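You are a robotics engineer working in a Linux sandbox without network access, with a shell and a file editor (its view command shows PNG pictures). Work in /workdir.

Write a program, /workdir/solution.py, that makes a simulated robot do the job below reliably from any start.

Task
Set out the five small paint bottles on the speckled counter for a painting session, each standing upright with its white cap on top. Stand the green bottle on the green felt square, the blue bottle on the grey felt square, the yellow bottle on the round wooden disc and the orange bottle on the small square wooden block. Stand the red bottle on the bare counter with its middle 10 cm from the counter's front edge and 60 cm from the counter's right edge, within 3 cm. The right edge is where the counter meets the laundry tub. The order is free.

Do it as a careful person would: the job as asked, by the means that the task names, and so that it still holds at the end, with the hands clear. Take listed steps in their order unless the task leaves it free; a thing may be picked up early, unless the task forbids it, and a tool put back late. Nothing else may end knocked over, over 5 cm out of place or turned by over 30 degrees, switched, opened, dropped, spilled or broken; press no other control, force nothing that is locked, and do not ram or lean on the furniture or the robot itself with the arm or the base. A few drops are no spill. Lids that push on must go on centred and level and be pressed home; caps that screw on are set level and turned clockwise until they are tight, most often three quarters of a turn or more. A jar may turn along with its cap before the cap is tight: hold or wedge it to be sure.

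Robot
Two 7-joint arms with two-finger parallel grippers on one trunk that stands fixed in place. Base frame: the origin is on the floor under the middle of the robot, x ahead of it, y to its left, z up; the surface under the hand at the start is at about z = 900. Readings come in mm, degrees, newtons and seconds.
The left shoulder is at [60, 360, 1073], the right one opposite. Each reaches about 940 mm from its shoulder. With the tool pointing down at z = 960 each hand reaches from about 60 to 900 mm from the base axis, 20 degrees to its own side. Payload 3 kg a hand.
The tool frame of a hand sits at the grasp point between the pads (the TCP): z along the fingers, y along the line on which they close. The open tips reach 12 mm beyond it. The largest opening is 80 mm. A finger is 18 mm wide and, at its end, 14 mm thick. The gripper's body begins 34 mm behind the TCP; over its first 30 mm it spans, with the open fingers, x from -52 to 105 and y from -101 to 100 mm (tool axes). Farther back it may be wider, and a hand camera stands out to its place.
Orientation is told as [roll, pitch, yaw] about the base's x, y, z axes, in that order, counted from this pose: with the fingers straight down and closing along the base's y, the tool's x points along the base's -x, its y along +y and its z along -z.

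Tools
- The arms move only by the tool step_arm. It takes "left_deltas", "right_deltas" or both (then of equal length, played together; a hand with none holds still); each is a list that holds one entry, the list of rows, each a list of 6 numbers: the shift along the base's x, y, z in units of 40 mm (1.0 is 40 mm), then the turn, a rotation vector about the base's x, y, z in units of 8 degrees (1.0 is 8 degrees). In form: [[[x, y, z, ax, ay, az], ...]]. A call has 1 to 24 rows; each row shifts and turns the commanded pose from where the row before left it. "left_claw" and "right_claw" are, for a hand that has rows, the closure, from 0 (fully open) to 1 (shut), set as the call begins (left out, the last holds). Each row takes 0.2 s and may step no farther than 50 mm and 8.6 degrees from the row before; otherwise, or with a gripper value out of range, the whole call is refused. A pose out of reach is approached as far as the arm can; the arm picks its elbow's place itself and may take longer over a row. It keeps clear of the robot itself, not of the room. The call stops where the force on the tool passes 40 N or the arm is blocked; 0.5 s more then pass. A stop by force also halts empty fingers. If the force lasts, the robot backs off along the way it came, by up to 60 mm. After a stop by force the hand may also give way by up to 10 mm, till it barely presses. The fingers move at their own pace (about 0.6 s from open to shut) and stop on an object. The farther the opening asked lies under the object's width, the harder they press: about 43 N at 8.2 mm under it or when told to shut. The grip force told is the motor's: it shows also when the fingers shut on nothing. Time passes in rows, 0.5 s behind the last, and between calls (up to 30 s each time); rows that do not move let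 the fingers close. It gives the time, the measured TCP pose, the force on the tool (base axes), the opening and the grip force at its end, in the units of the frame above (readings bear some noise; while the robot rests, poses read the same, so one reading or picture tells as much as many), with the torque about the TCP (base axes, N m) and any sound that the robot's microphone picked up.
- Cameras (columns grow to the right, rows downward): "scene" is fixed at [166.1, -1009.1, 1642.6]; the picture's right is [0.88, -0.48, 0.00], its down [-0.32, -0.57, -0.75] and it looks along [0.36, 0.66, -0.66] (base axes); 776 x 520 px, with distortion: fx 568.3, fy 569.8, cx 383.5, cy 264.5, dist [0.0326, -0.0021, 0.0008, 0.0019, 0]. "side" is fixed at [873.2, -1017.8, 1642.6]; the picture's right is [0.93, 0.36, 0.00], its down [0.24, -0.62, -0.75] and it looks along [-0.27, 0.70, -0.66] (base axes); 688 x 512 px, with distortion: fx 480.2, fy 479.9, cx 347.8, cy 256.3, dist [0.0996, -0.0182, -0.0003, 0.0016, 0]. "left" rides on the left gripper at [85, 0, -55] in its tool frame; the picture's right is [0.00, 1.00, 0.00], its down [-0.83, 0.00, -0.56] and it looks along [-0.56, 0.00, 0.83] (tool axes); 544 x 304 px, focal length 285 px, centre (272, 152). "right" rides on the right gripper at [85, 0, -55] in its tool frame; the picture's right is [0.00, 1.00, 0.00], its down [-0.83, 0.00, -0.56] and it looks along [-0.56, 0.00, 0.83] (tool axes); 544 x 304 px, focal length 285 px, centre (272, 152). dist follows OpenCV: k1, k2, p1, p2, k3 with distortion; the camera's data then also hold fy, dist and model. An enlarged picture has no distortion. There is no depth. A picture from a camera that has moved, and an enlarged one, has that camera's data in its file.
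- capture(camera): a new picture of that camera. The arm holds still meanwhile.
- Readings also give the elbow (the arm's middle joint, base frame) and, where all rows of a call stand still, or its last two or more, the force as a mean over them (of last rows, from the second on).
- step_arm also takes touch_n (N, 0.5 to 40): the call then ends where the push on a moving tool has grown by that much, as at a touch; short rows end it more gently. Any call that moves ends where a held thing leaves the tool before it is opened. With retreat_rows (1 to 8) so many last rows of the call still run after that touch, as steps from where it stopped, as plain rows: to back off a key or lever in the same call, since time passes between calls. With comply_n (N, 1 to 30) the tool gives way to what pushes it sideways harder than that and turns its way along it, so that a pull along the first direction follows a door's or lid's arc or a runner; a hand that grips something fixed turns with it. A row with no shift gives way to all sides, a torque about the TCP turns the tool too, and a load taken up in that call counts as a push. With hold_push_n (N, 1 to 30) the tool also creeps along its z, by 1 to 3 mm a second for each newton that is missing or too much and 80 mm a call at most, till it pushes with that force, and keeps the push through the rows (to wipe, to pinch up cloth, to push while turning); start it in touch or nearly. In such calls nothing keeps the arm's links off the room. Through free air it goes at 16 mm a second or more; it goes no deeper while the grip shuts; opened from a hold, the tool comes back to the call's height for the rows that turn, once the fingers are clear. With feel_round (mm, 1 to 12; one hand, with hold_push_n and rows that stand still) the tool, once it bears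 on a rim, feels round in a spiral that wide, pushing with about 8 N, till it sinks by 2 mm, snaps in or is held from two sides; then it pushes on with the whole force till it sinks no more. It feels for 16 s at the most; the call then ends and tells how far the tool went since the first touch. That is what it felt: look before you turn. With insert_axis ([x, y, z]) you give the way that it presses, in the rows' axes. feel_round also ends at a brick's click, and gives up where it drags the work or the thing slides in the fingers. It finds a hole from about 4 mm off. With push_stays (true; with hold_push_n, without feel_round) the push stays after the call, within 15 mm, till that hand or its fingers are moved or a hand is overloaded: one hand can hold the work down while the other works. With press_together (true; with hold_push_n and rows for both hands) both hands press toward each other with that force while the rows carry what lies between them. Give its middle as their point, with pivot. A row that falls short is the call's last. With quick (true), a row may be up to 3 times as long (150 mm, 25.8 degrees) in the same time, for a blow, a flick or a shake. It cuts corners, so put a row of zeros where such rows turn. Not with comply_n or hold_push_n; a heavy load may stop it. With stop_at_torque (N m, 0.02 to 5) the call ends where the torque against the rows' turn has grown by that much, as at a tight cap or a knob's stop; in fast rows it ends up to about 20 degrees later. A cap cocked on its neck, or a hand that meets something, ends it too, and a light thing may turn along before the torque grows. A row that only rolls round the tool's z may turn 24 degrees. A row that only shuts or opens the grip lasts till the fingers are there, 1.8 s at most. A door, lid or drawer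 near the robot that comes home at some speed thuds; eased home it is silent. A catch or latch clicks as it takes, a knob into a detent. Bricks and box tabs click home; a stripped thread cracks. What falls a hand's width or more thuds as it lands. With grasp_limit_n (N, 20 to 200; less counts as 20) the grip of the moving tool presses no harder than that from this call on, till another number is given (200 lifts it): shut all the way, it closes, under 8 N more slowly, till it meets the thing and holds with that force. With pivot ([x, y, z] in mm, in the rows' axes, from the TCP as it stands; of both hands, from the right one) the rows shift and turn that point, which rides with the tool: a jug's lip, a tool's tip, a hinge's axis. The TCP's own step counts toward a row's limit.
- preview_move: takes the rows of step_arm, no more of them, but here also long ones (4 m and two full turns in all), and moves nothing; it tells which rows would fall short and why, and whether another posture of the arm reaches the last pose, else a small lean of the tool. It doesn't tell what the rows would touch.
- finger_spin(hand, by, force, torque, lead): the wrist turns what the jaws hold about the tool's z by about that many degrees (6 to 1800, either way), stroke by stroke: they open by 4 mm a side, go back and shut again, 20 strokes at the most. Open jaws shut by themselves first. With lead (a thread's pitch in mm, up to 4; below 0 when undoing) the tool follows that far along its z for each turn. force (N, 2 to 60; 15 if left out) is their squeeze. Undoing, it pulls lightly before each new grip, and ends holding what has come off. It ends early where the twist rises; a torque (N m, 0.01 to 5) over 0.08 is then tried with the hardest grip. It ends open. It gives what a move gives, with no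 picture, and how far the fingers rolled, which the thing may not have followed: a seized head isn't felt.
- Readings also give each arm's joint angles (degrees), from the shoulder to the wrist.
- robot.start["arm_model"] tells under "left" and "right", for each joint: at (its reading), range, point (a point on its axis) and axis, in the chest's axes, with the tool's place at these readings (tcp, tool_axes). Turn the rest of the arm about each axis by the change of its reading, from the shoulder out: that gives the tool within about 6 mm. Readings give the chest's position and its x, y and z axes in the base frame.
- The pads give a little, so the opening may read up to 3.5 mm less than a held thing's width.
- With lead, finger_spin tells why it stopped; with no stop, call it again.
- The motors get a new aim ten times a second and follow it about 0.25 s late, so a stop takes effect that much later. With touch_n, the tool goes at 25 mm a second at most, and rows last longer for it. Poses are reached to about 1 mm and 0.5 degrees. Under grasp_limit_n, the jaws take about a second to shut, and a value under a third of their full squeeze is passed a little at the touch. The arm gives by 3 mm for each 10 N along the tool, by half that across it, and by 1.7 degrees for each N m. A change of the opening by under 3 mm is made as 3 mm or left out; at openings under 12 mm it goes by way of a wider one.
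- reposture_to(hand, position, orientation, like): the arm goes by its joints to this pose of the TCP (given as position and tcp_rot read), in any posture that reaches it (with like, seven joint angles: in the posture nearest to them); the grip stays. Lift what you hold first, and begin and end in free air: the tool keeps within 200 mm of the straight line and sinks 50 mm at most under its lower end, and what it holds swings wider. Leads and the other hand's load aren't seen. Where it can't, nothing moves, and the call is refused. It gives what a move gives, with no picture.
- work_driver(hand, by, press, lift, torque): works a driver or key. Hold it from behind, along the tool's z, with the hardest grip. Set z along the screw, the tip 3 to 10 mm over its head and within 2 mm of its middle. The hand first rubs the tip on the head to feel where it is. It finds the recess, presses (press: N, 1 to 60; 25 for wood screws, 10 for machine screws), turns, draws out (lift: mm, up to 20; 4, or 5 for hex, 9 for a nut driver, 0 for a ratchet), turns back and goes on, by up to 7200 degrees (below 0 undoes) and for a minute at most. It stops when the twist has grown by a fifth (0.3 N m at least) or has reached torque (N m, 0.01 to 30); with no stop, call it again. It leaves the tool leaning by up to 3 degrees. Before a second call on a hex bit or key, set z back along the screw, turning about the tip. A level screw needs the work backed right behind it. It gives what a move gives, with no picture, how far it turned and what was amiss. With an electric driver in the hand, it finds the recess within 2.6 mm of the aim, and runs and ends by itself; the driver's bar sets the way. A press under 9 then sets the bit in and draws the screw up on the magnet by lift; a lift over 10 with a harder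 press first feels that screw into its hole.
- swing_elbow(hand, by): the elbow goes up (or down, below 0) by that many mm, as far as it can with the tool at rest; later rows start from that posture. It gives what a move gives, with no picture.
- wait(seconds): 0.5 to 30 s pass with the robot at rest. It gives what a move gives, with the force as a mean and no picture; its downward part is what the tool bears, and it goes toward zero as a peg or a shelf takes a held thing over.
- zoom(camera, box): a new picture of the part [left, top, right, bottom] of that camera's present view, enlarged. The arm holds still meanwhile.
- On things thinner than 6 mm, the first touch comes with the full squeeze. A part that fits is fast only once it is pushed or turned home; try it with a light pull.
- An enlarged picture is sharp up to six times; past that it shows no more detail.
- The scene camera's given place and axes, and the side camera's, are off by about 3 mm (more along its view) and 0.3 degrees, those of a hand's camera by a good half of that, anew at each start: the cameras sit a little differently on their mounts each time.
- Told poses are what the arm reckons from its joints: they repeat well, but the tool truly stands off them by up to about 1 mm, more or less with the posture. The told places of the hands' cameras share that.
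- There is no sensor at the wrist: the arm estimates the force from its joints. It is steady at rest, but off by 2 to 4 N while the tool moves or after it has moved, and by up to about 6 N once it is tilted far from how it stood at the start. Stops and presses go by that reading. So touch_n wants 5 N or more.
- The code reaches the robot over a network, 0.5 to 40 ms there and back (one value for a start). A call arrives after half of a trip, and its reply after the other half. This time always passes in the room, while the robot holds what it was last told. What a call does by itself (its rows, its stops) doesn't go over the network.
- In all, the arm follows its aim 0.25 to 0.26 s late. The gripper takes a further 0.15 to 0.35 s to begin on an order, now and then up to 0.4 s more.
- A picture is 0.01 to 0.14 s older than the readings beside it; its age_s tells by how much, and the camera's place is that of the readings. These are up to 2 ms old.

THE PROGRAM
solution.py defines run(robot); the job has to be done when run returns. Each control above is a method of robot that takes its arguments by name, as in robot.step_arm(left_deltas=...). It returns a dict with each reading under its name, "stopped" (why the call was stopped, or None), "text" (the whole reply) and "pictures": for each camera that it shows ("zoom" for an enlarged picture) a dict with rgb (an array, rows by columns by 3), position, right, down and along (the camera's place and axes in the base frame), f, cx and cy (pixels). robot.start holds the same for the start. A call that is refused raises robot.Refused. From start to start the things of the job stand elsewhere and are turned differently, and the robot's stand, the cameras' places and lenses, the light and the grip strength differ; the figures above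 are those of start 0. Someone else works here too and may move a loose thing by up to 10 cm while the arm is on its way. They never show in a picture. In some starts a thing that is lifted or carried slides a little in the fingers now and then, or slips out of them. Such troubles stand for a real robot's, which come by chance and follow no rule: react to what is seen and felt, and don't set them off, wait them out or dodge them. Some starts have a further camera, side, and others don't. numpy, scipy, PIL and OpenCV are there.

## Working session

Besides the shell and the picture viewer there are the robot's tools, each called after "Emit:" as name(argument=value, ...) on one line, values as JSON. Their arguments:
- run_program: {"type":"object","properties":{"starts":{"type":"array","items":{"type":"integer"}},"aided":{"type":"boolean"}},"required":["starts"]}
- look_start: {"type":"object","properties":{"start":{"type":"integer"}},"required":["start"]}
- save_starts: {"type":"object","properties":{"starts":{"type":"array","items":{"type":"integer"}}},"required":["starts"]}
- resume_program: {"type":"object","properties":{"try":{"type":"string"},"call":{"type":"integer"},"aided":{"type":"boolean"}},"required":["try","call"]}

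Start 0 reads:
clock: 0.0
left_position: [556.2, 199.3, 1153.2]
left_tcp_rot: [0.1, 0.1, -0.1]
left_wrist_force: [0.0, 0.0, 0.0]
left_torque: [0.0, 0.0, 0.0]
left_width: 80.0
left_gripper_force: 0.1
left_joint angles: [10.6, -7.1, 7.0, 114.5, 0.9, 72.6, 17.1]
left_elbow: [100.0, 342.0, 1397.0]
right_position: [623.7, -224.2, 1201.0]
right_tcp_rot: [-0.2, 0.0, 0.0]
right_wrist_force: [0.0, 0.0, 0.0]
right_torque: [0.0, 0.0, 0.0]
right_width: 80.0
right_gripper_force: 0.0
right_joint angles: [9.1, 3.2, 4.6, 95.4, -0.4, 81.5, 13.8]
right_elbow: [158.2, -338.0, 1384.1]
chest position: [-0.1, -0.0, 1073.1]
chest axes: [[1.0, 0.0, 0.0], [0.0, 1.0, 0.0], [0.0, 0.0, 1.0]]
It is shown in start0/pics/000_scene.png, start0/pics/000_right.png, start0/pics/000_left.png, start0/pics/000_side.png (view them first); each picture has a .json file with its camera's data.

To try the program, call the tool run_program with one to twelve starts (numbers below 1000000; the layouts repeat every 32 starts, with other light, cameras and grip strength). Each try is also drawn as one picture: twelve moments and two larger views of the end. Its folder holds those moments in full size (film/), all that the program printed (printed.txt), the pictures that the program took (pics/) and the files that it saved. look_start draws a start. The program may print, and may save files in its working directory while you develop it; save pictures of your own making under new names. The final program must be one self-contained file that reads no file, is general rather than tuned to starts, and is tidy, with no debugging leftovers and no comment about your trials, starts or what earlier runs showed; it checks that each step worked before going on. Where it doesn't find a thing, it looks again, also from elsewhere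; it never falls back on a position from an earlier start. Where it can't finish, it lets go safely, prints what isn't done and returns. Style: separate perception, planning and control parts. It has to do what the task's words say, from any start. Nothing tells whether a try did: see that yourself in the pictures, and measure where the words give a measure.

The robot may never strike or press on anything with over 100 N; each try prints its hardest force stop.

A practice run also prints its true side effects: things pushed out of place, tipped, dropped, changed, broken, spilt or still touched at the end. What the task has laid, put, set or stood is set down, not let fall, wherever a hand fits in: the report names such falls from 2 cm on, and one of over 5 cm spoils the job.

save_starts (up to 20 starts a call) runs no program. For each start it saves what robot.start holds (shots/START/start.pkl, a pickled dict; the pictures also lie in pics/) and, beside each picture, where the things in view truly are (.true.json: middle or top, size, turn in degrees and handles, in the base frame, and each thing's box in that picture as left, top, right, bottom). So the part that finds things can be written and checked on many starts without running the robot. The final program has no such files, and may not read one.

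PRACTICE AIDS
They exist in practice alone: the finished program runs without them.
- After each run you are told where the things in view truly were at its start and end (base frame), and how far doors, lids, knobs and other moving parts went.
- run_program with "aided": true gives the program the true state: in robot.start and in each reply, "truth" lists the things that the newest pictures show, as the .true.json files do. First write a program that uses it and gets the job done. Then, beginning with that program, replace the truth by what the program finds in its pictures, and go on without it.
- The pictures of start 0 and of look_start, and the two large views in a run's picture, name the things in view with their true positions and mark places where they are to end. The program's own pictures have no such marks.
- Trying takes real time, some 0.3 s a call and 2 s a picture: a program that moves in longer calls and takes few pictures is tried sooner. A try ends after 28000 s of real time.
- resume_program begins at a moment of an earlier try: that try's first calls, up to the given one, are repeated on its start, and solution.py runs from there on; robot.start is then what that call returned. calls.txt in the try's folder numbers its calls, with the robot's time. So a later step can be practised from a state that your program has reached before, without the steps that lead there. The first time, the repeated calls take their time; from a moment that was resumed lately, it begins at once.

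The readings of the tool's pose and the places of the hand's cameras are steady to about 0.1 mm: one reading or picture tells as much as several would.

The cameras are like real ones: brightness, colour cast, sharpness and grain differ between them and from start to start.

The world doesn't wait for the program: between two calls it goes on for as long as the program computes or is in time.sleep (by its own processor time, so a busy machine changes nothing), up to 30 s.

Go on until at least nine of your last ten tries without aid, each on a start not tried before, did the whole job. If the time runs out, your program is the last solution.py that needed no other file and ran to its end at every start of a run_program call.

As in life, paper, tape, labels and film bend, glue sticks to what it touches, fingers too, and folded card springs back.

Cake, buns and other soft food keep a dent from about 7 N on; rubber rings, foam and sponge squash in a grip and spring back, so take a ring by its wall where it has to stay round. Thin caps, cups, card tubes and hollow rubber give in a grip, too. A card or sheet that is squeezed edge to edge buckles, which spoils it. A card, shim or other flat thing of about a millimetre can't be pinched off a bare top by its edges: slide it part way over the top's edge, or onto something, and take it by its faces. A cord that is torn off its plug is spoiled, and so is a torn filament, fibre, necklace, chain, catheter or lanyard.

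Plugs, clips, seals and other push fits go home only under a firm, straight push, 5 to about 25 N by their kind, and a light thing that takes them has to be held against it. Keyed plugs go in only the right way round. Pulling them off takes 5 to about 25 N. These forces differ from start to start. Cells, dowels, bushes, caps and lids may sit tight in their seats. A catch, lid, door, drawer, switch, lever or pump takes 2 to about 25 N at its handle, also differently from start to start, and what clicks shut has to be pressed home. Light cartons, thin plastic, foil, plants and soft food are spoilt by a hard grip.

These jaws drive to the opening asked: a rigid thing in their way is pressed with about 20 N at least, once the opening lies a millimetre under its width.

```bash
cd /workdir; ls -laR . | head -50; for f in start0/pics/*.json; do echo $f; cat $f; echo; done; nproc; python3 -c "import cv2, scipy, numpy; print(cv2.__version__, scipy.__version__, numpy.__version__)"
```

```text
.:
total 16
drwxr-xr-x  4 agent agent 4096 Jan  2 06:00 .
drwxr-xr-x 22 root  root  4096 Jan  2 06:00 ..
drwxr-xr-x  2 agent agent 4096 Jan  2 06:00 pics
drwxr-xr-x  3 agent agent 4096 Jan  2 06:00 start0

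./pics:
total 8
drwxr-xr-x 2 agent agent 4096 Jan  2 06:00 .
drwxr-xr-x 4 agent agent 4096 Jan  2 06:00 ..

./start0:
total 12
drwxr-xr-x 3 agent agent 4096 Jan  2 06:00 .
drwxr-xr-x 4 agent agent 4096 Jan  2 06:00 ..
drwxr-xr-x 2 agent agent 4096 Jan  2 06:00 pics

./start0/pics:
total 1592
drwxr-xr-x 2 agent agent   4096 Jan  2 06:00 .
drwxr-xr-x 3 agent agent   4096 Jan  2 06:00 ..
-rw-r--r-- 1 agent agent    194 Jan  1  1970 000_left.json
-rw-r--r-- 1 agent agent 241398 Jan  1  1970 000_left.png
-rw-r--r-- 1 agent agent    192 Jan  1  1970 000_right.json
-rw-r--r-- 1 agent agent 233930 Jan  1  1970 000_right.png
-rw-r--r-- 1 agent agent    276 Jan  1  1970 000_scene.json
-rw-r--r-- 1 agent agent 574224 Jan  1  1970 000_scene.png
-rw-r--r-- 1 agent agent    274 Jan  1  1970 000_side.json
-rw-r--r-- 1 agent agent 545483 Jan  1  1970 000_side.png
start0/pics/000_left.json
{"position": [470.2, 200.0, 1207.2], "right": [0.002, 1.0, -0.0001], "down": [0.8276, -0.0016, 0.5613], "along": [0.5613, -0.0012, -0.8276], "f": 285.2, "cx": 272.0, "cy": 152.0, "age_s": 0.029}
start0/pics/000_right.json
{"position": [538.8, -223.6, 1256.6], "right": [0.001, 1.0, -0.0039], "down": [0.8271, 0.0014, 0.562], "along": [0.562, -0.0038, -0.8271], "f": 285.2, "cx": 272.0, "cy": 152.0, "age_s": 0.036}
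start0/pics/000_scene.json
{"position": [166.1, -1009.1, 1642.6], "right": [0.8759, -0.4825, 0.0], "down": [-0.3164, -0.5744, -0.7549], "along": [0.3643, 0.6613, -0.6558], "f": 568.3, "cx": 383.5, "cy": 264.5, "fy": 569.8, "dist": [0.0326, -0.0021, 0.0008, 0.0019, 0], "model": "radial", "age_s": 0.046}
start0/pics/000_side.json
{"position": [873.2, -1017.8, 1642.6], "right": [0.9333, 0.359, 0.0], "down": [0.2378, -0.6182, -0.7492], "along": [-0.269, 0.6992, -0.6624], "f": 480.2, "cx": 347.8, "cy": 256.3, "fy": 479.9, "dist": [0.0996, -0.0182, -0.0003, 0.0016, 0], "model": "radial", "age_s": 0.018}
2
4.12.0 1.16.1 2.3.5
```

View /workdir/start0/pics/000_scene.png

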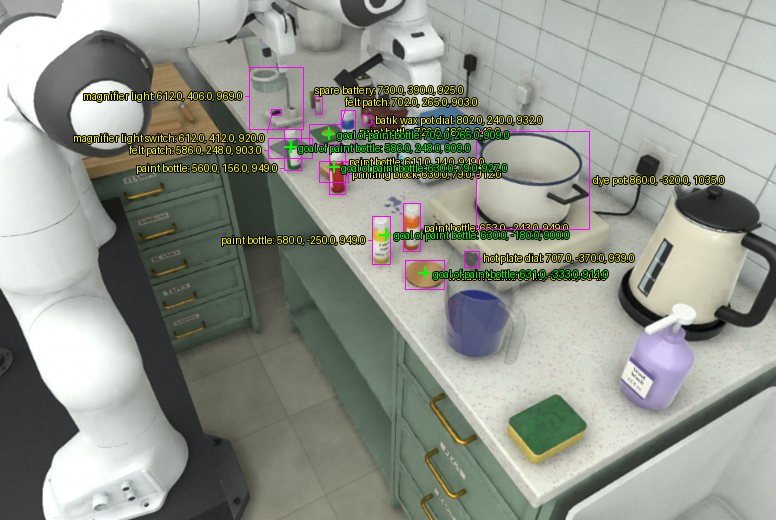

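View /workdir/start0/pics/000_side.png

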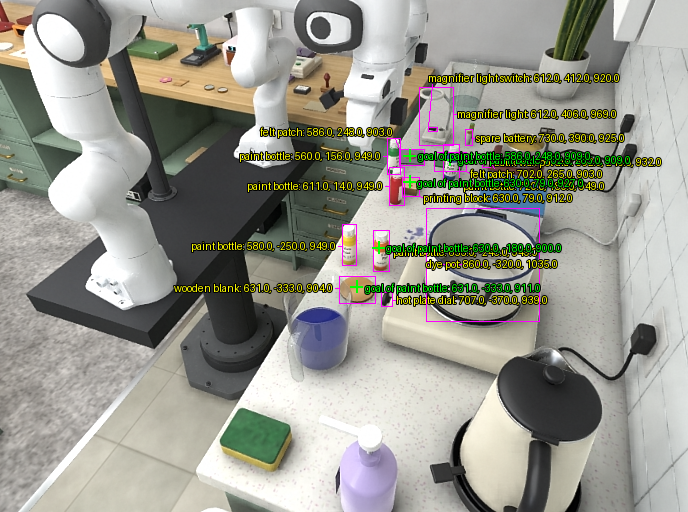

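View /workdir/start0/pics/000_left.png

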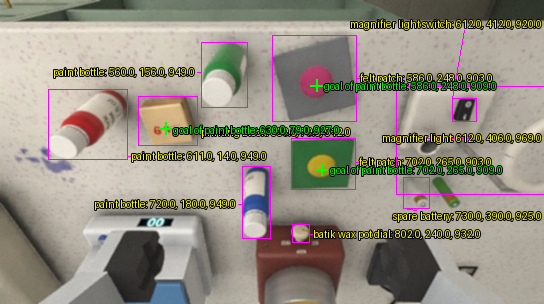

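View /workdir/start0/pics/000_right.png

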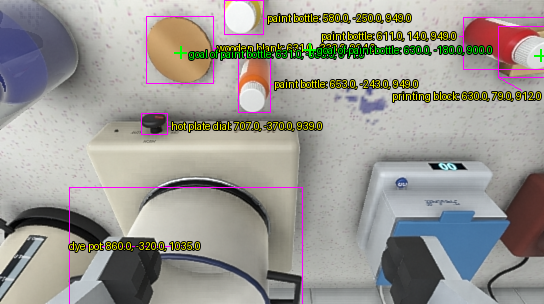

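Emit:
save_starts(starts=[0,1,2,3,4,5,6,7,8,9,10,11,12,13,14,15,16,17,18,19])

```text
shots/0: start.pkl, pics/000_scene.true.json, pics/000_right.true.json, pics/000_left.true.json, pics/000_side.true.json
shots/1: start.pkl, pics/000_scene.true.json, pics/000_right.true.json, pics/000_left.true.json, pics/000_side.true.json
shots/2: start.pkl, pics/000_scene.true.json, pics/000_right.true.json, pics/000_left.true.json, pics/000_side.true.json
shots/3: start.pkl, pics/000_scene.true.json, pics/000_right.true.json, pics/000_left.true.json, pics/000_side.true.json
shots/4: start.pkl, pics/000_scene.true.json, pics/000_right.true.json, pics/000_left.true.json, pics/000_side.true.json
shots/5: start.pkl, pics/000_scene.true.json, pics/000_right.true.json, pics/000_left.true.json, pics/000_side.true.json
shots/6: start.pkl, pics/000_scene.true.json, pics/000_right.true.json, pics/000_left.true.json, pics/000_side.true.json
shots/7: start.pkl, pics/000_scene.true.json, pics/000_right.true.json, pics/000_left.true.json, pics/000_side.true.json
shots/8: start.pkl, pics/000_scene.true.json, pics/000_right.true.json, pics/000_left.true.json, pics/000_side.true.json
shots/9: start.pkl, pics/000_scene.true.json, pics/000_right.true.json, pics/000_left.true.json, pics/000_side.true.json
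shots/10: start.pkl, pics/000_scene.true.json, pics/000_right.true.json, pics/000_left.true.json, pics/000_side.true.json
shots/11: start.pkl, pics/000_scene.true.json, pics/000_right.true.json, pics/000_left.true.json, pics/000_side.true.json
shots/12: start.pkl, pics/000_scene.true.json, pics/000_right.true.json, pics/000_left.true.json, pics/000_side.true.json
shots/13: start.pkl, pics/000_scene.true.json, pics/000_right.true.json, pics/000_left.true.json, pics/000_side.true.json
shots/14: start.pkl, pics/000_scene.true.json, pics/000_right.true.json, pics/000_left.true.json, pics/000_side.true.json
shots/15: start.pkl, pics/000_scene.true.json, pics/000_right.true.json, pics/000_left.true.json, pics/000_side.true.json
shots/16: start.pkl, pics/000_scene.true.json, pics/000_right.true.json, pics/000_left.true.json, pics/000_side.true.json
shots/17: start.pkl, pics/000_scene.true.json, pics/000_right.true.json, pics/000_left.true.json, pics/000_side.true.json
shots/18: start.pkl, pics/000_scene.true.json, pics/000_right.true.json, pics/000_left.true.json, pics/000_side.true.json
shots/19: start.pkl, pics/000_scene.true.json, pics/000_right.true.json, pics/000_left.true.json, pics/000_side.true.json
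```

```bash
cd /workdir; ls shots/0 shots/0/pics; cat shots/0/pics/000_scene.true.json | head -c 6000; echo; python3 -c "
import pickle
s=pickle.load(open('shots/0/start.pkl','rb'))
for k,v in s.items():
    if k=='pictures':
        for c,p in v.items(): print(c,{a:(b if a!='rgb' else b.shape) for a,b in p.items()})
    else: print(k,repr(v)[:3000])
"
```

```text
shots/0:
pics
start.pkl

shots/0/pics:
000_left.json
000_left.png
000_left.true.json
000_right.json
000_right.png
000_right.true.json
000_scene.json
000_scene.png
000_scene.true.json
000_side.json
000_side.png
000_side.true.json
{"time_s": 0.0, "things": [{"name": "paint bottle", "centre": [560.0, 156.0, 949.0], "size": [33.0, 33.0, 98.0], "yaw": 81.0, "tilt": 0, "foot_top_z": [900.0, 998.0], "box": [284, 129, 301, 170]}, {"name": "felt patch", "centre": [702.0, 265.0, 903.0], "size": [80.0, 80.0, 6.0], "yaw": 2.0, "tilt": 0, "foot_top_z": [900.0, 906.0], "box": [309, 124, 341, 144]}, {"name": "paint bottle", "centre": [720.0, 180.0, 949.0], "size": [33.0, 33.0, 98.0], "yaw": 0.0, "tilt": 0, "foot_top_z": [900.0, 998.0], "box": [341, 110, 355, 150]}, {"name": "felt patch", "centre": [586.0, 248.0, 903.0], "size": [80.0, 80.0, 6.0], "yaw": -74.0, "tilt": 0, "foot_top_z": [900.0, 906.0], "box": [268, 138, 312, 158]}, {"name": "paint bottle", "centre": [580.0, -250.0, 949.0], "size": [33.0, 33.0, 98.0], "yaw": 0.0, "tilt": 0, "foot_top_z": [900.0, 998.0], "box": [372, 216, 390, 264]}, {"name": "wooden blank", "centre": [631.0, -333.0, 904.0], "size": [76.0, 76.0, 8.0], "yaw": 46.0, "tilt": 0, "foot_top_z": [900.0, 908.0], "box": [405, 260, 444, 289]}, {"name": "paint bottle", "centre": [653.0, -243.0, 949.0], "size": [33.0, 33.0, 98.0], "yaw": 62.0, "tilt": 0, "foot_top_z": [900.0, 998.0], "box": [403, 203, 420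, 251]}, {"name": "printing block", "centre": [630.0, 79.0, 912.0], "size": [50.0, 50.0, 24.0], "yaw": -173.0, "tilt": 0, "foot_top_z": [900.0, 924.0], "box": [319, 161, 348, 182]}, {"name": "paint bottle", "centre": [611.0, 14.0, 949.0], "size": [33.0, 33.0, 98.0], "yaw": 166.0, "tilt": 0, "foot_top_z": [900.0, 998.0], "box": [329, 150, 345, 194]}, {"name": "dye counter top", "top": [650.0, -160.0, 900.0], "size": [1160.0, 200.0], "yaw": -90.0}, {"name": "hot plate dial", "centre": [707.0, -370.0, 939.0], "handles": [[704.0, -370.0, 939.0]], "moves": "turns", "axis": [1.0, 0.0, 0.0], "pivot": [720.0, -370.0, 939.0], "now": 0.0, "shut_open": [0.0, 160.0], "box": [464, 251, 479, 267]}, {"name": "magnifier light", "centre": [612.0, 406.0, 969.0], "size": [101.0, 115.0, 137.0], "yaw": -90.0, "tilt": 0, "foot_top_z": [900.0, 1037.0], "box": [249, 67, 303, 129]}, {"name": "dye pot", "centre": [860.0, -320.0, 1035.0], "size": [262.0, 179.0, 105.0], "yaw": -90.0, "tilt": 0, "foot_top_z": [982.0, 1087.0], "handles": [[860.0, -195.0, 1070.0], [860.0, -445.0, 1070.0]], "box": [476, 131, 589, 229]}, {"name": "magnifier light switch", "centre": [612.0, 412.0, 920.0], "handles": [[620.0, 412.0, 926.0]], "moves": "turns", "axis": [0.0, 1.0, 0.0], "pivot": [612.0, 412.0, 918.0], "now": -10.0, "shut_open": [-10.0, 10.0], "box": [271, 109, 281, 115]}, {"name": "batik wax pot dial", "centre": [802.0, 240.0, 932.0], "handles": [[799.0, 240.0, 932.0]], "moves": "turns", "axis": [1.0, 0.0, 0.0], "pivot": [815.0, 240.0, 932.0], "now": 0.0, "shut_open": [0.0, 140.0], "box": [362, 115, 371, 124]}, {"name": "spare battery", "centre": [730.0, 390.0, 925.0], "size": [14.0, 14.0, 50.0], "yaw": 0.0, "tilt": 0, "foot_top_z": [900.0, 950.0], "box": [315, 96, 322, 114]}]}
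stopped None
text 'clock: 0.0\nleft_position: [556.2, 199.3, 1153.2]\nleft_tcp_rot: [0.1, 0.1, -0.1]\nleft_wrist_force: [0.0, 0.0, 0.0]\nleft_torque: [0.0, 0.0, 0.0]\nleft_width: 80.0\nleft_gripper_force: 0.1\nleft_joint angles: [10.6, -7.1, 7.0, 114.5, 0.9, 72.6, 17.1]\nleft_elbow: [100.0, 342.0, 1397.0]\nright_position: [623.7, -224.2, 1201.0]\nright_tcp_rot: [-0.2, 0.0, 0.0]\nright_wrist_force: [0.0, 0.0, 0.0]\nright_torque: [0.0, 0.0, 0.0]\nright_width: 80.0\nright_gripper_force: 0.0\nright_joint angles: [9.1, 3.2, 4.6, 95.4, -0.4, 81.5, 13.8]\nright_elbow: [158.2, -338.0, 1384.1]\nchest position: [-0.1, -0.0, 1073.1]\nchest axes: [[1.0, 0.0, 0.0], [0.0, 1.0, 0.0], [0.0, 0.0, 1.0]]'
clock 0.0
left_position [556.2, 199.3, 1153.2]
left_tcp_rot [0.1, 0.1, -0.1]
left_wrist_force [0.0, 0.0, 0.0]
left_torque [0.0, 0.0, 0.0]
left_width 80.0
left_gripper_force 0.1
left_joint angles [10.6, -7.1, 7.0, 114.5, 0.9, 72.6, 17.1]
left_elbow [100.0, 342.0, 1397.0]
right_position [623.7, -224.2, 1201.0]
right_tcp_rot [-0.2, 0.0, 0.0]
right_wrist_force [0.0, 0.0, 0.0]
right_torque [0.0, 0.0, 0.0]
right_width 80.0
right_gripper_force 0.0
right_joint angles [9.1, 3.2, 4.6, 95.4, -0.4, 81.5, 13.8]
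right_elbow [158.2, -338.0, 1384.1]
chest position [-0.1, -0.0, 1073.1]
chest axes [[1.0, 0.0, 0.0], [0.0, 1.0, 0.0], [0.0, 0.0, 1.0]]
scene {'position': array([  166.1, -1009.1,  1642.6]), 'right': array([ 0.8759, -0.4825,  0.    ]), 'down': array([-0.3164, -0.5744, -0.7549]), 'along': array([ 0.3643,  0.6613, -0.6558]), 'f': 568.3, 'cx': 383.5, 'cy': 264.5, 'fy': 569.8, 'dist': array([ 0.0326, -0.0021,  0.0008,  0.0019,  0.    ]), 'model': 'radial', 'age_s': 0.046, 'rgb': (520, 776, 3)}
right {'position': array([ 538.8, -223.6, 1256.6]), 'right': array([ 0.001 ,  1.    , -0.0039]), 'down': array([0.8271, 0.0014, 0.562 ]), 'along': array([ 0.562 , -0.0038, -0.8271]), 'f': 285.2, 'cx': 272.0, 'cy': 152.0, 'age_s': 0.036, 'rgb': (304, 544, 3)}
left {'position': array([ 470.2,  200. , 1207.2]), 'right': array([ 2.e-03,  1.e+00, -1.e-04]), 'down': array([ 0.8276, -0.0016,  0.5613]), 'along': array([ 0.5613, -0.0012, -0.8276]), 'f': 285.2, 'cx': 272.0, 'cy': 152.0, 'age_s': 0.029, 'rgb': (304, 544, 3)}
side {'position': array([  873.2, -1017.8,  1642.6]), 'right': array([0.9333, 0.359 , 0.    ]), 'down': array([ 0.2378, -0.6182, -0.7492]), 'along': array([-0.269 ,  0.6992, -0.6624]), 'f': 480.2, 'cx': 347.8, 'cy': 256.3, 'fy': 479.9, 'dist': array([ 0.0996, -0.0182, -0.0003,  0.0016,  0.    ]), 'model': 'radial', 'age_s': 0.018, 'rgb': (512, 688, 3)}
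arm_model {'left': {'at': [10.57, -7.12, 7.01, 114.53, 0.89, 72.65, 17.15], 'range': [[-164.0, 164.0], [-99.0, 99.0], [-164.0, 164.0], [6.0, 174.0], [-164.0, 164.0], [-33.0, 179.0], [-209.0, 119.0]], 'point': [[60.0, 360.0, 0.0], [60.0, 360.0, 0.0], [21.5, 367.2, 313.6], [99.5, 342.4, 323.7], [472.6, 225.2, 287.2], [472.6, 225.2, 287.2], [556.4, 199.2, 180.0]], 'axis': [[0.0, 0.0, -1.0], [0.1834, 0.983, 0.0], [0.1219, -0.0227, -0.9923], [0.301, 0.9535, 0.0151], [-0.911, 0.2829, 0.3001], [0.2966, 0.955, 0.0004], [0.0017, -0.0009, 1.0]], 'slides': [False, False, False, False, False, False, False], 'tcp': [556.3, 199.3, 80.0], 'tool_axes': [[-1.0, 0.0019, 0.0017], [0.0019, 1.0, 0.0009], [-0.0017, 0.0009, -1.0]]}, 'right': {'at': [9.09, 3.22, 4.65, 95.39, -0.41, 81.48, 13.84], 'range': [[-164.0, 164.0], [-99.0, 99.0], [-164.0, 164.0], [6.0, 174.0], [-164.0, 164.0], [-33.0, 179.0], [-209.0, 119.0]], 'point': [[60.0, -360.0, 0.0], [60.0, -360.0, 0.0], [77.5, -357.2, 315.5], [157.5, -337.6, 310.9], [538.4, -244.7, 335.0], [538.4, -244.7, 335.0], [623.8, -224.0, 227.9]], 'axis': [[0.0, 0.0, 1.0], [-0.158, 0.9874, 0.0], [0.0554, 0.0089, 0.9984], [-0.2374, 0.9714, 0.0045], [0.9603, 0.2354, -0.1495], [-0.2384, 0.9712, -0.0025], [-0.0007, -0.0028, -1.0]], 'slides': [False, False, False, False, False, False, False], 'tcp': [623.7, -224.3, 127.9], 'tool_axes': [[-1.0, 0.0008, 0.0007], [0.0008, 1.0, -0.0028], [-0.0007, -0.0028, -1.0]]}}
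```

Emit:
save_starts(starts=[20,21,22,23,24,25,26,27,28,29,30,31])

```text
shots/20: start.pkl, pics/000_scene.true.json, pics/000_right.true.json, pics/000_left.true.json, pics/000_side.true.json
shots/21: start.pkl, pics/000_scene.true.json, pics/000_right.true.json, pics/000_left.true.json, pics/000_side.true.json
shots/22: start.pkl, pics/000_scene.true.json, pics/000_right.true.json, pics/000_left.true.json, pics/000_side.true.json
shots/23: start.pkl, pics/000_scene.true.json, pics/000_right.true.json, pics/000_left.true.json, pics/000_side.true.json
shots/24: start.pkl, pics/000_scene.true.json, pics/000_right.true.json, pics/000_left.true.json, pics/000_side.true.json
shots/25: start.pkl, pics/000_scene.true.json, pics/000_right.true.json, pics/000_left.true.json, pics/000_side.true.json
shots/26: start.pkl, pics/000_scene.true.json, pics/000_right.true.json, pics/000_left.true.json, pics/000_side.true.json
shots/27: start.pkl, pics/000_scene.true.json, pics/000_right.true.json, pics/000_left.true.json, pics/000_side.true.json
shots/28: start.pkl, pics/000_scene.true.json, pics/000_right.true.json, pics/000_left.true.json, pics/000_side.true.json
shots/29: start.pkl, pics/000_scene.true.json, pics/000_right.true.json, pics/000_left.true.json, pics/000_side.true.json
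shots/30: start.pkl, pics/000_scene.true.json, pics/000_right.true.json, pics/000_left.true.json, pics/000_side.true.json
shots/31: start.pkl, pics/000_scene.true.json, pics/000_right.true.json, pics/000_left.true.json, pics/000_side.true.json
```

```bash
cd /workdir; mkdir -p dev; cat > dev/tab.py <<'E'
import pickle, json, glob, numpy as np
for n in range(32):
    s=pickle.load(open(f'shots/{n}/start.pkl','rb'))
    th={}
    for f in glob.glob(f'shots/{n}/pics/*.true.json'):
        for t in json.load(open(f))['things']:
            th[(t['name'],tuple(t.get('centre',t.get('top'))))]=t
    print('==',n,list(s['pictures']),'L',s['left_position'],s['left_tcp_rot'],'R',s['right_position'],s['right_tcp_rot'],'chest',s['chest position'], s['arm_model']['left']['point'][0])
    print('   scene',s['pictures']['scene']['position'],s['pictures']['scene']['f'],s['pictures']['scene']['rgb'].shape, s['pictures']['left']['rgb'].shape, s['pictures']['left']['f'])
    for k,t in sorted(th.items()):
        if 'dial' in k[0] or 'switch' in k[0]: continue
        print('   ',k[0],k[1],t.get('size'),t.get('yaw'),t.get('tilt'))
E
python3 dev/tab.py > dev/tab.txt; head -150 dev/tab.txt
```

```text
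== 0 ['scene', 'right', 'left', 'side'] L [556.2, 199.3, 1153.2] [0.1, 0.1, -0.1] R [623.7, -224.2, 1201.0] [-0.2, 0.0, 0.0] chest [-0.1, -0.0, 1073.1] [60.0, 360.0, 0.0]
   scene [  166.1 -1009.1  1642.6] 568.3 (520, 776, 3) (304, 544, 3) 285.2
    dye counter top (650.0, -160.0, 900.0) [1160.0, 200.0] -90.0 None
    dye pot (860.0, -320.0, 1035.0) [262.0, 179.0, 105.0] -90.0 0
    felt patch (586.0, 248.0, 903.0) [80.0, 80.0, 6.0] -74.0 0
    felt patch (702.0, 265.0, 903.0) [80.0, 80.0, 6.0] 2.0 0
    magnifier light (612.0, 406.0, 969.0) [101.0, 115.0, 137.0] -90.0 0
    paint bottle (560.0, 156.0, 949.0) [33.0, 33.0, 98.0] 81.0 0
    paint bottle (580.0, -250.0, 949.0) [33.0, 33.0, 98.0] 0.0 0
    paint bottle (611.0, 14.0, 949.0) [33.0, 33.0, 98.0] 166.0 0
    paint bottle (653.0, -243.0, 949.0) [33.0, 33.0, 98.0] 62.0 0
    paint bottle (720.0, 180.0, 949.0) [33.0, 33.0, 98.0] 0.0 0
    printing block (630.0, 79.0, 912.0) [50.0, 50.0, 24.0] -173.0 0
    spare battery (730.0, 390.0, 925.0) [14.0, 14.0, 50.0] 0.0 0
    wooden blank (631.0, -333.0, 904.0) [76.0, 76.0, 8.0] 46.0 0
== 1 ['scene', 'right', 'left', 'side'] L [487.0, 242.6, 1204.1] [0.0, 0.0, 0.1] R [621.9, -282.8, 1225.7] [0.0, 0.0, 0.0] chest [0.1, -0.1, 1072.8] [60.0, 360.0, 0.0]
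   scene [ 538.8  487.5 1928.2] 529.6 (520, 776, 3) (304, 544, 3) 285.2
    dye counter top (650.0, -160.0, 900.0) [1160.0, 200.0] -90.0 None
    dye jug (620.0, -520.0, 972.0) [173.0, 120.0, 145.0] -90.0 0
    dye pot (860.0, -320.0, 1035.0) [262.0, 179.0, 105.0] -90.0 0
    felt patch (579.0, 263.0, 903.0) [80.0, 80.0, 6.0] 109.0 0
    felt patch (740.0, 282.0, 903.0) [80.0, 80.0, 6.0] 121.0 0
    hot plate (852.0, -320.0, 941.0) [260.0, 265.0, 82.0] -90.0 0
    magnifier light (612.0, 406.0, 969.0) [101.0, 115.0, 137.0] -90.0 0
    paint bottle (580.0, 155.0, 949.0) [33.0, 33.0, 98.0] 109.0 0
    paint bottle (588.0, -224.0, 949.0) [33.0, 33.0, 98.0] -44.0 0
    paint bottle (645.0, -32.0, 949.0) [33.0, 33.0, 98.0] 159.0 0
    paint bottle (681.0, -231.0, 949.0) [33.0, 33.0, 98.0] 55.0 0
    paint bottle (706.0, 176.0, 949.0) [33.0, 33.0, 98.0] -75.0 0
    printing block (627.0, 66.0, 912.0) [50.0, 50.0, 24.0] 161.0 0
    wooden blank (599.0, -376.0, 904.0) [76.0, 76.0, 8.0] -4.0 0
== 2 ['scene', 'right', 'left', 'side'] L [609.1, 317.9, 1136.6] [0.0, 0.0, 0.0] R [603.9, -255.2, 1185.5] [0.0, 0.0, 0.0] chest [0.0, 0.2, 1072.9] [60.0, 360.0, 0.0]
   scene [ 935.1 -661.  1889.7] 694.1 (520, 776, 3) (304, 544, 3) 285.2
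    dye counter top (600.0, -110.0, 900.0) [1160.0, 200.0] -90.0 None
    dye pot (810.0, -270.0, 1035.0) [262.0, 179.0, 105.0] -90.0 0
    felt patch (555.0, 326.0, 903.0) [80.0, 80.0, 6.0] -61.0 0
    felt patch (680.0, 320.0, 903.0) [80.0, 80.0, 6.0] 0.0 0
    magnifier light (562.0, 456.0, 969.0) [101.0, 115.0, 137.0] -90.0 0
    paint bottle (548.0, -160.0, 949.0) [33.0, 33.0, 98.0] 169.0 0
    paint bottle (548.0, 235.0, 949.0) [33.0, 33.0, 98.0] 156.0 0
    paint bottle (590.0, 54.0, 949.0) [33.0, 33.0, 98.0] 52.0 0
    paint bottle (620.0, -190.0, 949.0) [33.0, 33.0, 98.0] 0.0 0
    paint bottle (670.0, 230.0, 949.0) [33.0, 33.0, 98.0] 0.0 0
    printing block (688.0, -74.0, 912.0) [50.0, 50.0, 24.0] 1.0 0
    spare battery (680.0, 440.0, 925.0) [14.0, 14.0, 50.0] 0.0 0
    wooden blank (533.0, -298.0, 904.0) [76.0, 76.0, 8.0] 50.0 0
== 3 ['scene', 'right', 'left', 'side'] L [450.1, 294.6, 1229.2] [0.0, 0.0, 0.0] R [576.3, -196.1, 1152.6] [-0.1, -0.1, 0.3] chest [-0.0, -0.1, 1072.9] [60.0, 360.0, 0.0]
   scene [ 846.5 -793.1 1786. ] 470.8 (520, 776, 3) (304, 544, 3) 285.2
    dye counter top (600.0, -60.0, 900.0) [1160.0, 200.0] -90.0 None
    dye jug (570.0, -420.0, 972.0) [173.0, 120.0, 145.0] -90.0 0
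    dye pot (810.0, -220.0, 1035.0) [262.0, 179.0, 105.0] -90.0 0
    felt patch (538.0, 356.0, 903.0) [80.0, 80.0, 6.0] 70.0 0
    felt patch (669.0, 362.0, 903.0) [80.0, 80.0, 6.0] 10.0 0
    hot plate (802.0, -220.0, 941.0) [260.0, 265.0, 82.0] -90.0 0
    magnifier light (562.0, 506.0, 969.0) [101.0, 115.0, 137.0] -90.0 0
    paint bottle (530.0, 270.0, 949.0) [33.0, 33.0, 98.0] 0.0 0
    paint bottle (540.0, -135.0, 949.0) [33.0, 33.0, 98.0] 78.0 0
    paint bottle (563.0, 116.0, 949.0) [33.0, 33.0, 98.0] -19.0 0
    paint bottle (620.0, -140.0, 949.0) [33.0, 33.0, 98.0] 0.0 0
    paint bottle (670.0, 280.0, 949.0) [33.0, 33.0, 98.0] 0.0 0
    printing block (515.0, 183.0, 912.0) [50.0, 50.0, 24.0] 0.0 0
    ultrasonic cleaner start key (754.0, 60.0, 942.0) None None None
    wooden blank (538.0, -227.0, 904.0) [76.0, 76.0, 8.0] 151.0 0
== 4 ['scene', 'right', 'left', 'side'] L [477.2, -87.7, 1153.7] [0.0, 0.0, 0.0] R [377.6, -429.1, 1219.9] [0.0, 0.0, -0.1] chest [-0.0, -0.1, 1073.1] [60.0, 360.0, 0.0]
   scene [ 813.2  157.  1740. ] 535.1 (520, 776, 3) (304, 544, 3) 285.2
    dye counter top (311.0, -537.0, 900.0) [1160.0, 200.0] -135.0 None
    felt patch (442.0, -327.0, 903.0) [80.0, 80.0, 6.0] 170.0 0
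    felt patch (648.0, -279.0, 903.0) [80.0, 80.0, 6.0] 87.0 0
    magnifier light (684.0, -111.0, 969.0) [101.0, 115.0, 137.0] -135.0 0
    paint bottle (229.0, -542.0, 949.0) [33.0, 33.0, 98.0] 174.0 0
    paint bottle (269.0, -608.0, 949.0) [33.0, 33.0, 98.0] -45.0 0
    paint bottle (389.0, -431.0, 949.0) [33.0, 33.0, 98.0] -45.0 0
    paint bottle (509.0, -249.0, 949.0) [33.0, 33.0, 98.0] -82.0 0
    paint bottle (580.0, -345.0, 949.0) [33.0, 33.0, 98.0] 49.0 0
    printing block (356.0, -552.0, 912.0) [50.0, 50.0, 24.0] -71.0 0
    spare battery (757.0, -205.0, 925.0) [14.0, 14.0, 50.0] -45.0 0
    ultrasonic cleaner (592.0, -578.0, 948.0) [164.0, 175.0, 95.0] -135.0 0
    ultrasonic cleaner lid (601.0, -586.0, 999.0) None None None
    ultrasonic cleaner start key (505.0, -561.0, 942.0) None None None
    wooden blank (170.0, -665.0, 904.0) [76.0, 76.0, 8.0] -45.0 0
== 5 ['scene', 'right', 'left', 'side'] L [476.1, 256.9, 1163.6] [0.0, 0.0, 0.0] R [465.3, -137.8, 1217.4] [0.0, 0.0, 0.0] chest [-0.1, -0.2, 1073.0] [60.0, 360.0, 0.0]
   scene [ 831.1 -686.2 1901.1] 694.1 (520, 776, 3) (304, 544, 3) 285.2
    dye counter top (650.0, -60.0, 900.0) [1160.0, 200.0] -90.0 None
    dye jug (620.0, -420.0, 972.0) [173.0, 120.0, 145.0] -90.0 0
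    felt patch (582.0, 396.0, 903.0) [80.0, 80.0, 6.0] -86.0 0
    felt patch (742.0, 390.0, 903.0) [80.0, 80.0, 6.0] 119.0 0
    magnifier light (612.0, 506.0, 969.0) [101.0, 115.0, 137.0] -90.0 0
    paint bottle (570.0, 295.0, 949.0) [33.0, 33.0, 98.0] 172.0 0
    paint bottle (571.0, -127.0, 949.0) [33.0, 33.0, 98.0] 46.0 0
    paint bottle (630.0, 158.0, 949.0) [33.0, 33.0, 98.0] 157.0 0
    paint bottle (655.0, -142.0, 949.0) [33.0, 33.0, 98.0] -128.0 0
    paint bottle (723.0, 298.0, 949.0) [33.0, 33.0, 98.0] 101.0 0
    printing block (656.0, -14.0, 912.0) [50.0, 50.0, 24.0] 84.0 0
    spare battery (730.0, 490.0, 925.0) [14.0, 14.0, 50.0] 0.0 0
    wooden blank (612.0, -261.0, 904.0) [76.0, 76.0, 8.0] -68.0 0
== 6 ['scene', 'right', 'left', 'side'] L [557.5, 368.1, 1194.4] [0.0, 0.0, 0.0] R [604.9, -227.0, 1188.0] [0.0, -0.1, -0.2] chest [0.1, -0.1, 1073.0] [60.0, 360.0, 0.0]
   scene [ 861.2  934.3 2030.7] 653.9 (520, 776, 3) (304, 544, 3) 285.2
    dye counter top (600.0, -60.0, 900.0) [1160.0, 200.0] -90.0 None
    dye jug (570.0, -420.0, 972.0) [173.0, 120.0, 145.0] -90.0 0
    dye pot (810.0, -220.0, 1035.0) [262.0, 179.0, 105.0] -90.0 0
    felt patch (586.0, 379.0, 903.0) [80.0, 80.0, 6.0] -179.0 0
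    felt patch (603.0, 200.0, 903.0) [80.0, 80.0, 6.0] -86.0 0
    hot plate (802.0, -220.0, 941.0) [260.0, 265.0, 82.0] -90.0 0
    magnifier light (562.0, 506.0, 969.0) [101.0, 115.0, 137.0] -90.0 0
    paint bottle (534.0, 291.0, 949.0) [33.0, 33.0, 98.0] 47.0 0
    paint bottle (539.0, -162.0, 949.0) [33.0, 33.0, 98.0] -169.0 0
    paint bottle (578.0, 92.0, 949.0) [33.0, 33.0, 98.0] 131.0 0
    paint bottle (622.0, -155.0, 949.0) [33.0, 33.0, 98.0] -42.0 0
    paint bottle (674.0, 291.0, 949.0) [33.0, 33.0, 98.0] -128.0 0
    printing block (689.0, -4.0, 912.0) [50.0, 50.0, 24.0] 16.0 0
    wooden blank (590.0, -250.0, 904.0) [76.0, 76.0, 8.0] 0.0 0
== 7 ['scene', 'right', 'left', 'side'] L [501.7, 236.8, 1212.5] [0.0, 0.0, 0.0] R [600.4, -161.0, 1197.0] [0.0, 0.0, 0.0] chest [0.2, -0.1, 1073.2] [60.0, 360.0, 0.0]
   scene [ 870.5  711.7 2177.9] 661.8 (520, 776, 3) (304, 544, 3) 285.2
    dye counter top (600.0, -110.0, 900.0) [1160.0, 200.0] -90.0 None
    dye pot (810.0, -270.0, 1035.0) [262.0, 179.0, 105.0] -90.0 0
    felt patch (550.0, 320.0, 903.0) [80.0, 80.0, 6.0] 0.0 0
    felt patch (671.0, 321.0, 903.0) [80.0, 80.0, 6.0] 26.0 0
    hot plate (802.0, -270.0, 941.0) [260.0, 265.0, 82.0] -90.0 0
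    magnifier light (562.0, 456.0, 969.0) [101.0, 115.0, 137.0] -90.0 0
    paint bottle (530.0, -171.0, 949.0) [33.0, 33.0, 98.0] 170.0 0
    paint bottle (530.0, 220.0, 949.0) [33.0, 33.0, 98.0] 0.0 0
    paint bottle (597.0, 85.0, 949.0) [33.0, 33.0, 98.0] -174.0 0
    paint bottle (615.0, -179.0, 949.0) [33.0, 33.0, 98.0] 157.0 0
    paint bottle (670.0, 230.0, 949.0) [33.0, 33.0, 98.0] 0.0 0
    printing block (651.0, -56.0, 912.0) [50.0, 50.0, 24.0] -79.0 0
    ultrasonic cleaner start key (754.0, 10.0, 942.0) None None None
    wooden blank (565.0, -308.0, 904.0) [76.0, 76.0, 8.0] 113.0 0
== 8 ['scene', 'right', 'left', 'side'] L [481.8, 205.9, 1133.5] [0.0, 0.0, 0.0] R [558.0, -211.3, 1175.2] [0.0, 0.0, 0.0] chest [0.1, -0.0, 1072.8] [60.0, 360.0, 0.0]
   scene [ 648.9  911.1 2052.9] 678.9 (520, 776, 3) (304, 544, 3) 285.2
    dye counter top (600.0, -110.0, 900.0) [1160.0, 200.0] -90.0 None
    dye jug (570.0, -470.0, 972.0) [173.0, 120.0, 145.0] -90.0 0
    dye pot (810.0, -270.0, 1035.0) [262.0, 179.0, 105.0] -90.0 0
    felt patch (550.0, 320.0, 903.0) [80.0, 80.0, 6.0] 0.0 0
    felt patch (692.0, 340.0, 903.0) [80.0, 80.0, 6.0] -56.0 0
    hot plate (802.0, -270.0, 941.0) [260.0, 265.0, 82.0] -90.0 0
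    magnifier light (562.0, 456.0, 969.0) [101.0, 115.0, 137.0] -90.0 0
    paint bottle (541.0, -200.0, 949.0) [33.0, 33.0, 98.0] -150.0 0
    paint bottle (561.0, 233.0, 949.0) [33.0, 33.0, 98.0] 156.0 0
    paint bottle (597.0, 39.0, 949.0) [33.0, 33.0, 98.0] -6.0 0
    paint bottle (634.0, -171.0, 949.0) [33.0, 33.0, 98.0] 32.0 0
    paint bottle (675.0, 250.0, 949.0) [33.0, 33.0, 98.0] 105.0 0
    printing block (508.0, 17.0, 912.0) [50.0, 50.0, 24.0] 98.0 0
    wooden blank (609.0, -313.0, 904.0) [76.0, 76.0, 8.0] 0.0 0
== 9 ['scene', 'right', 'left', 'side'] L [505.1, 287.2, 1138.4] [0.0, 0.1, 0.0] R [536.7, -171.6, 1233.2] [0.0, 0.0, 0.0] chest [0.0, 0.0, 1072.9] [60.0, 360.0, 0.0]
   scene [ 657.4  684.8 1784.2] 492.6 (520, 776, 3) (304, 544, 3) 285.2
    dye counter top (600.0, -110.0, 900.0) [1160.0, 200.0] -90.0 None
    felt patch (566.0, 323.0, 903.0) [80.0, 80.0, 6.0] 33.0 0
    felt patch (703.0, 358.0, 903.0) [80.0, 80.0, 6.0] -72.0 0
    flat battery (680.0, 480.0, 925.0) [14.0, 14.0, 50.0] 0.0 0
    magnifier light (562.0, 456.0, 969.0) [101.0, 115.0, 137.0] -90.0 0
```

```bash
cd /workdir; cat > dev/mont.py <<'E'
import pickle, numpy as np, cv2,sys
def mont(ims,cols,w,h):
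    rows=(len(ims)+cols-1)//cols
    M=np.zeros((rows*h,cols*w,3),np.uint8)
    for i,im in enumerate(ims):
        s=min(w/im.shape[1],h/im.shape[0])
        r=cv2.resize(im,None,fx=s,fy=s,interpolation=cv2.INTER_AREA if s<1 else cv2.INTER_CUBIC)[:h,:w]
        M[(i//cols)*h:(i//cols)*h+r.shape[0],(i%cols)*w:(i%cols)*w+r.shape[1]]=r
    return M
if __name__=='__main__':
  for g in range(4):
    ims=[]
    for n in range(g*8,g*8+8):
        s=pickle.load(open(f'shots/{n}/start.pkl','rb'))
        im=s['pictures']['scene']['rgb'][...,::-1].copy()
        cv2.putText(im,str(n),(10,40),0,1.3,(0,0,255),3)
        ims.append(im)
    cv2.imwrite(f'dev/m_scene{g}.png',mont(ims,3,660,450))
E
python3 dev/mont.py
```

```text
(no output)
```

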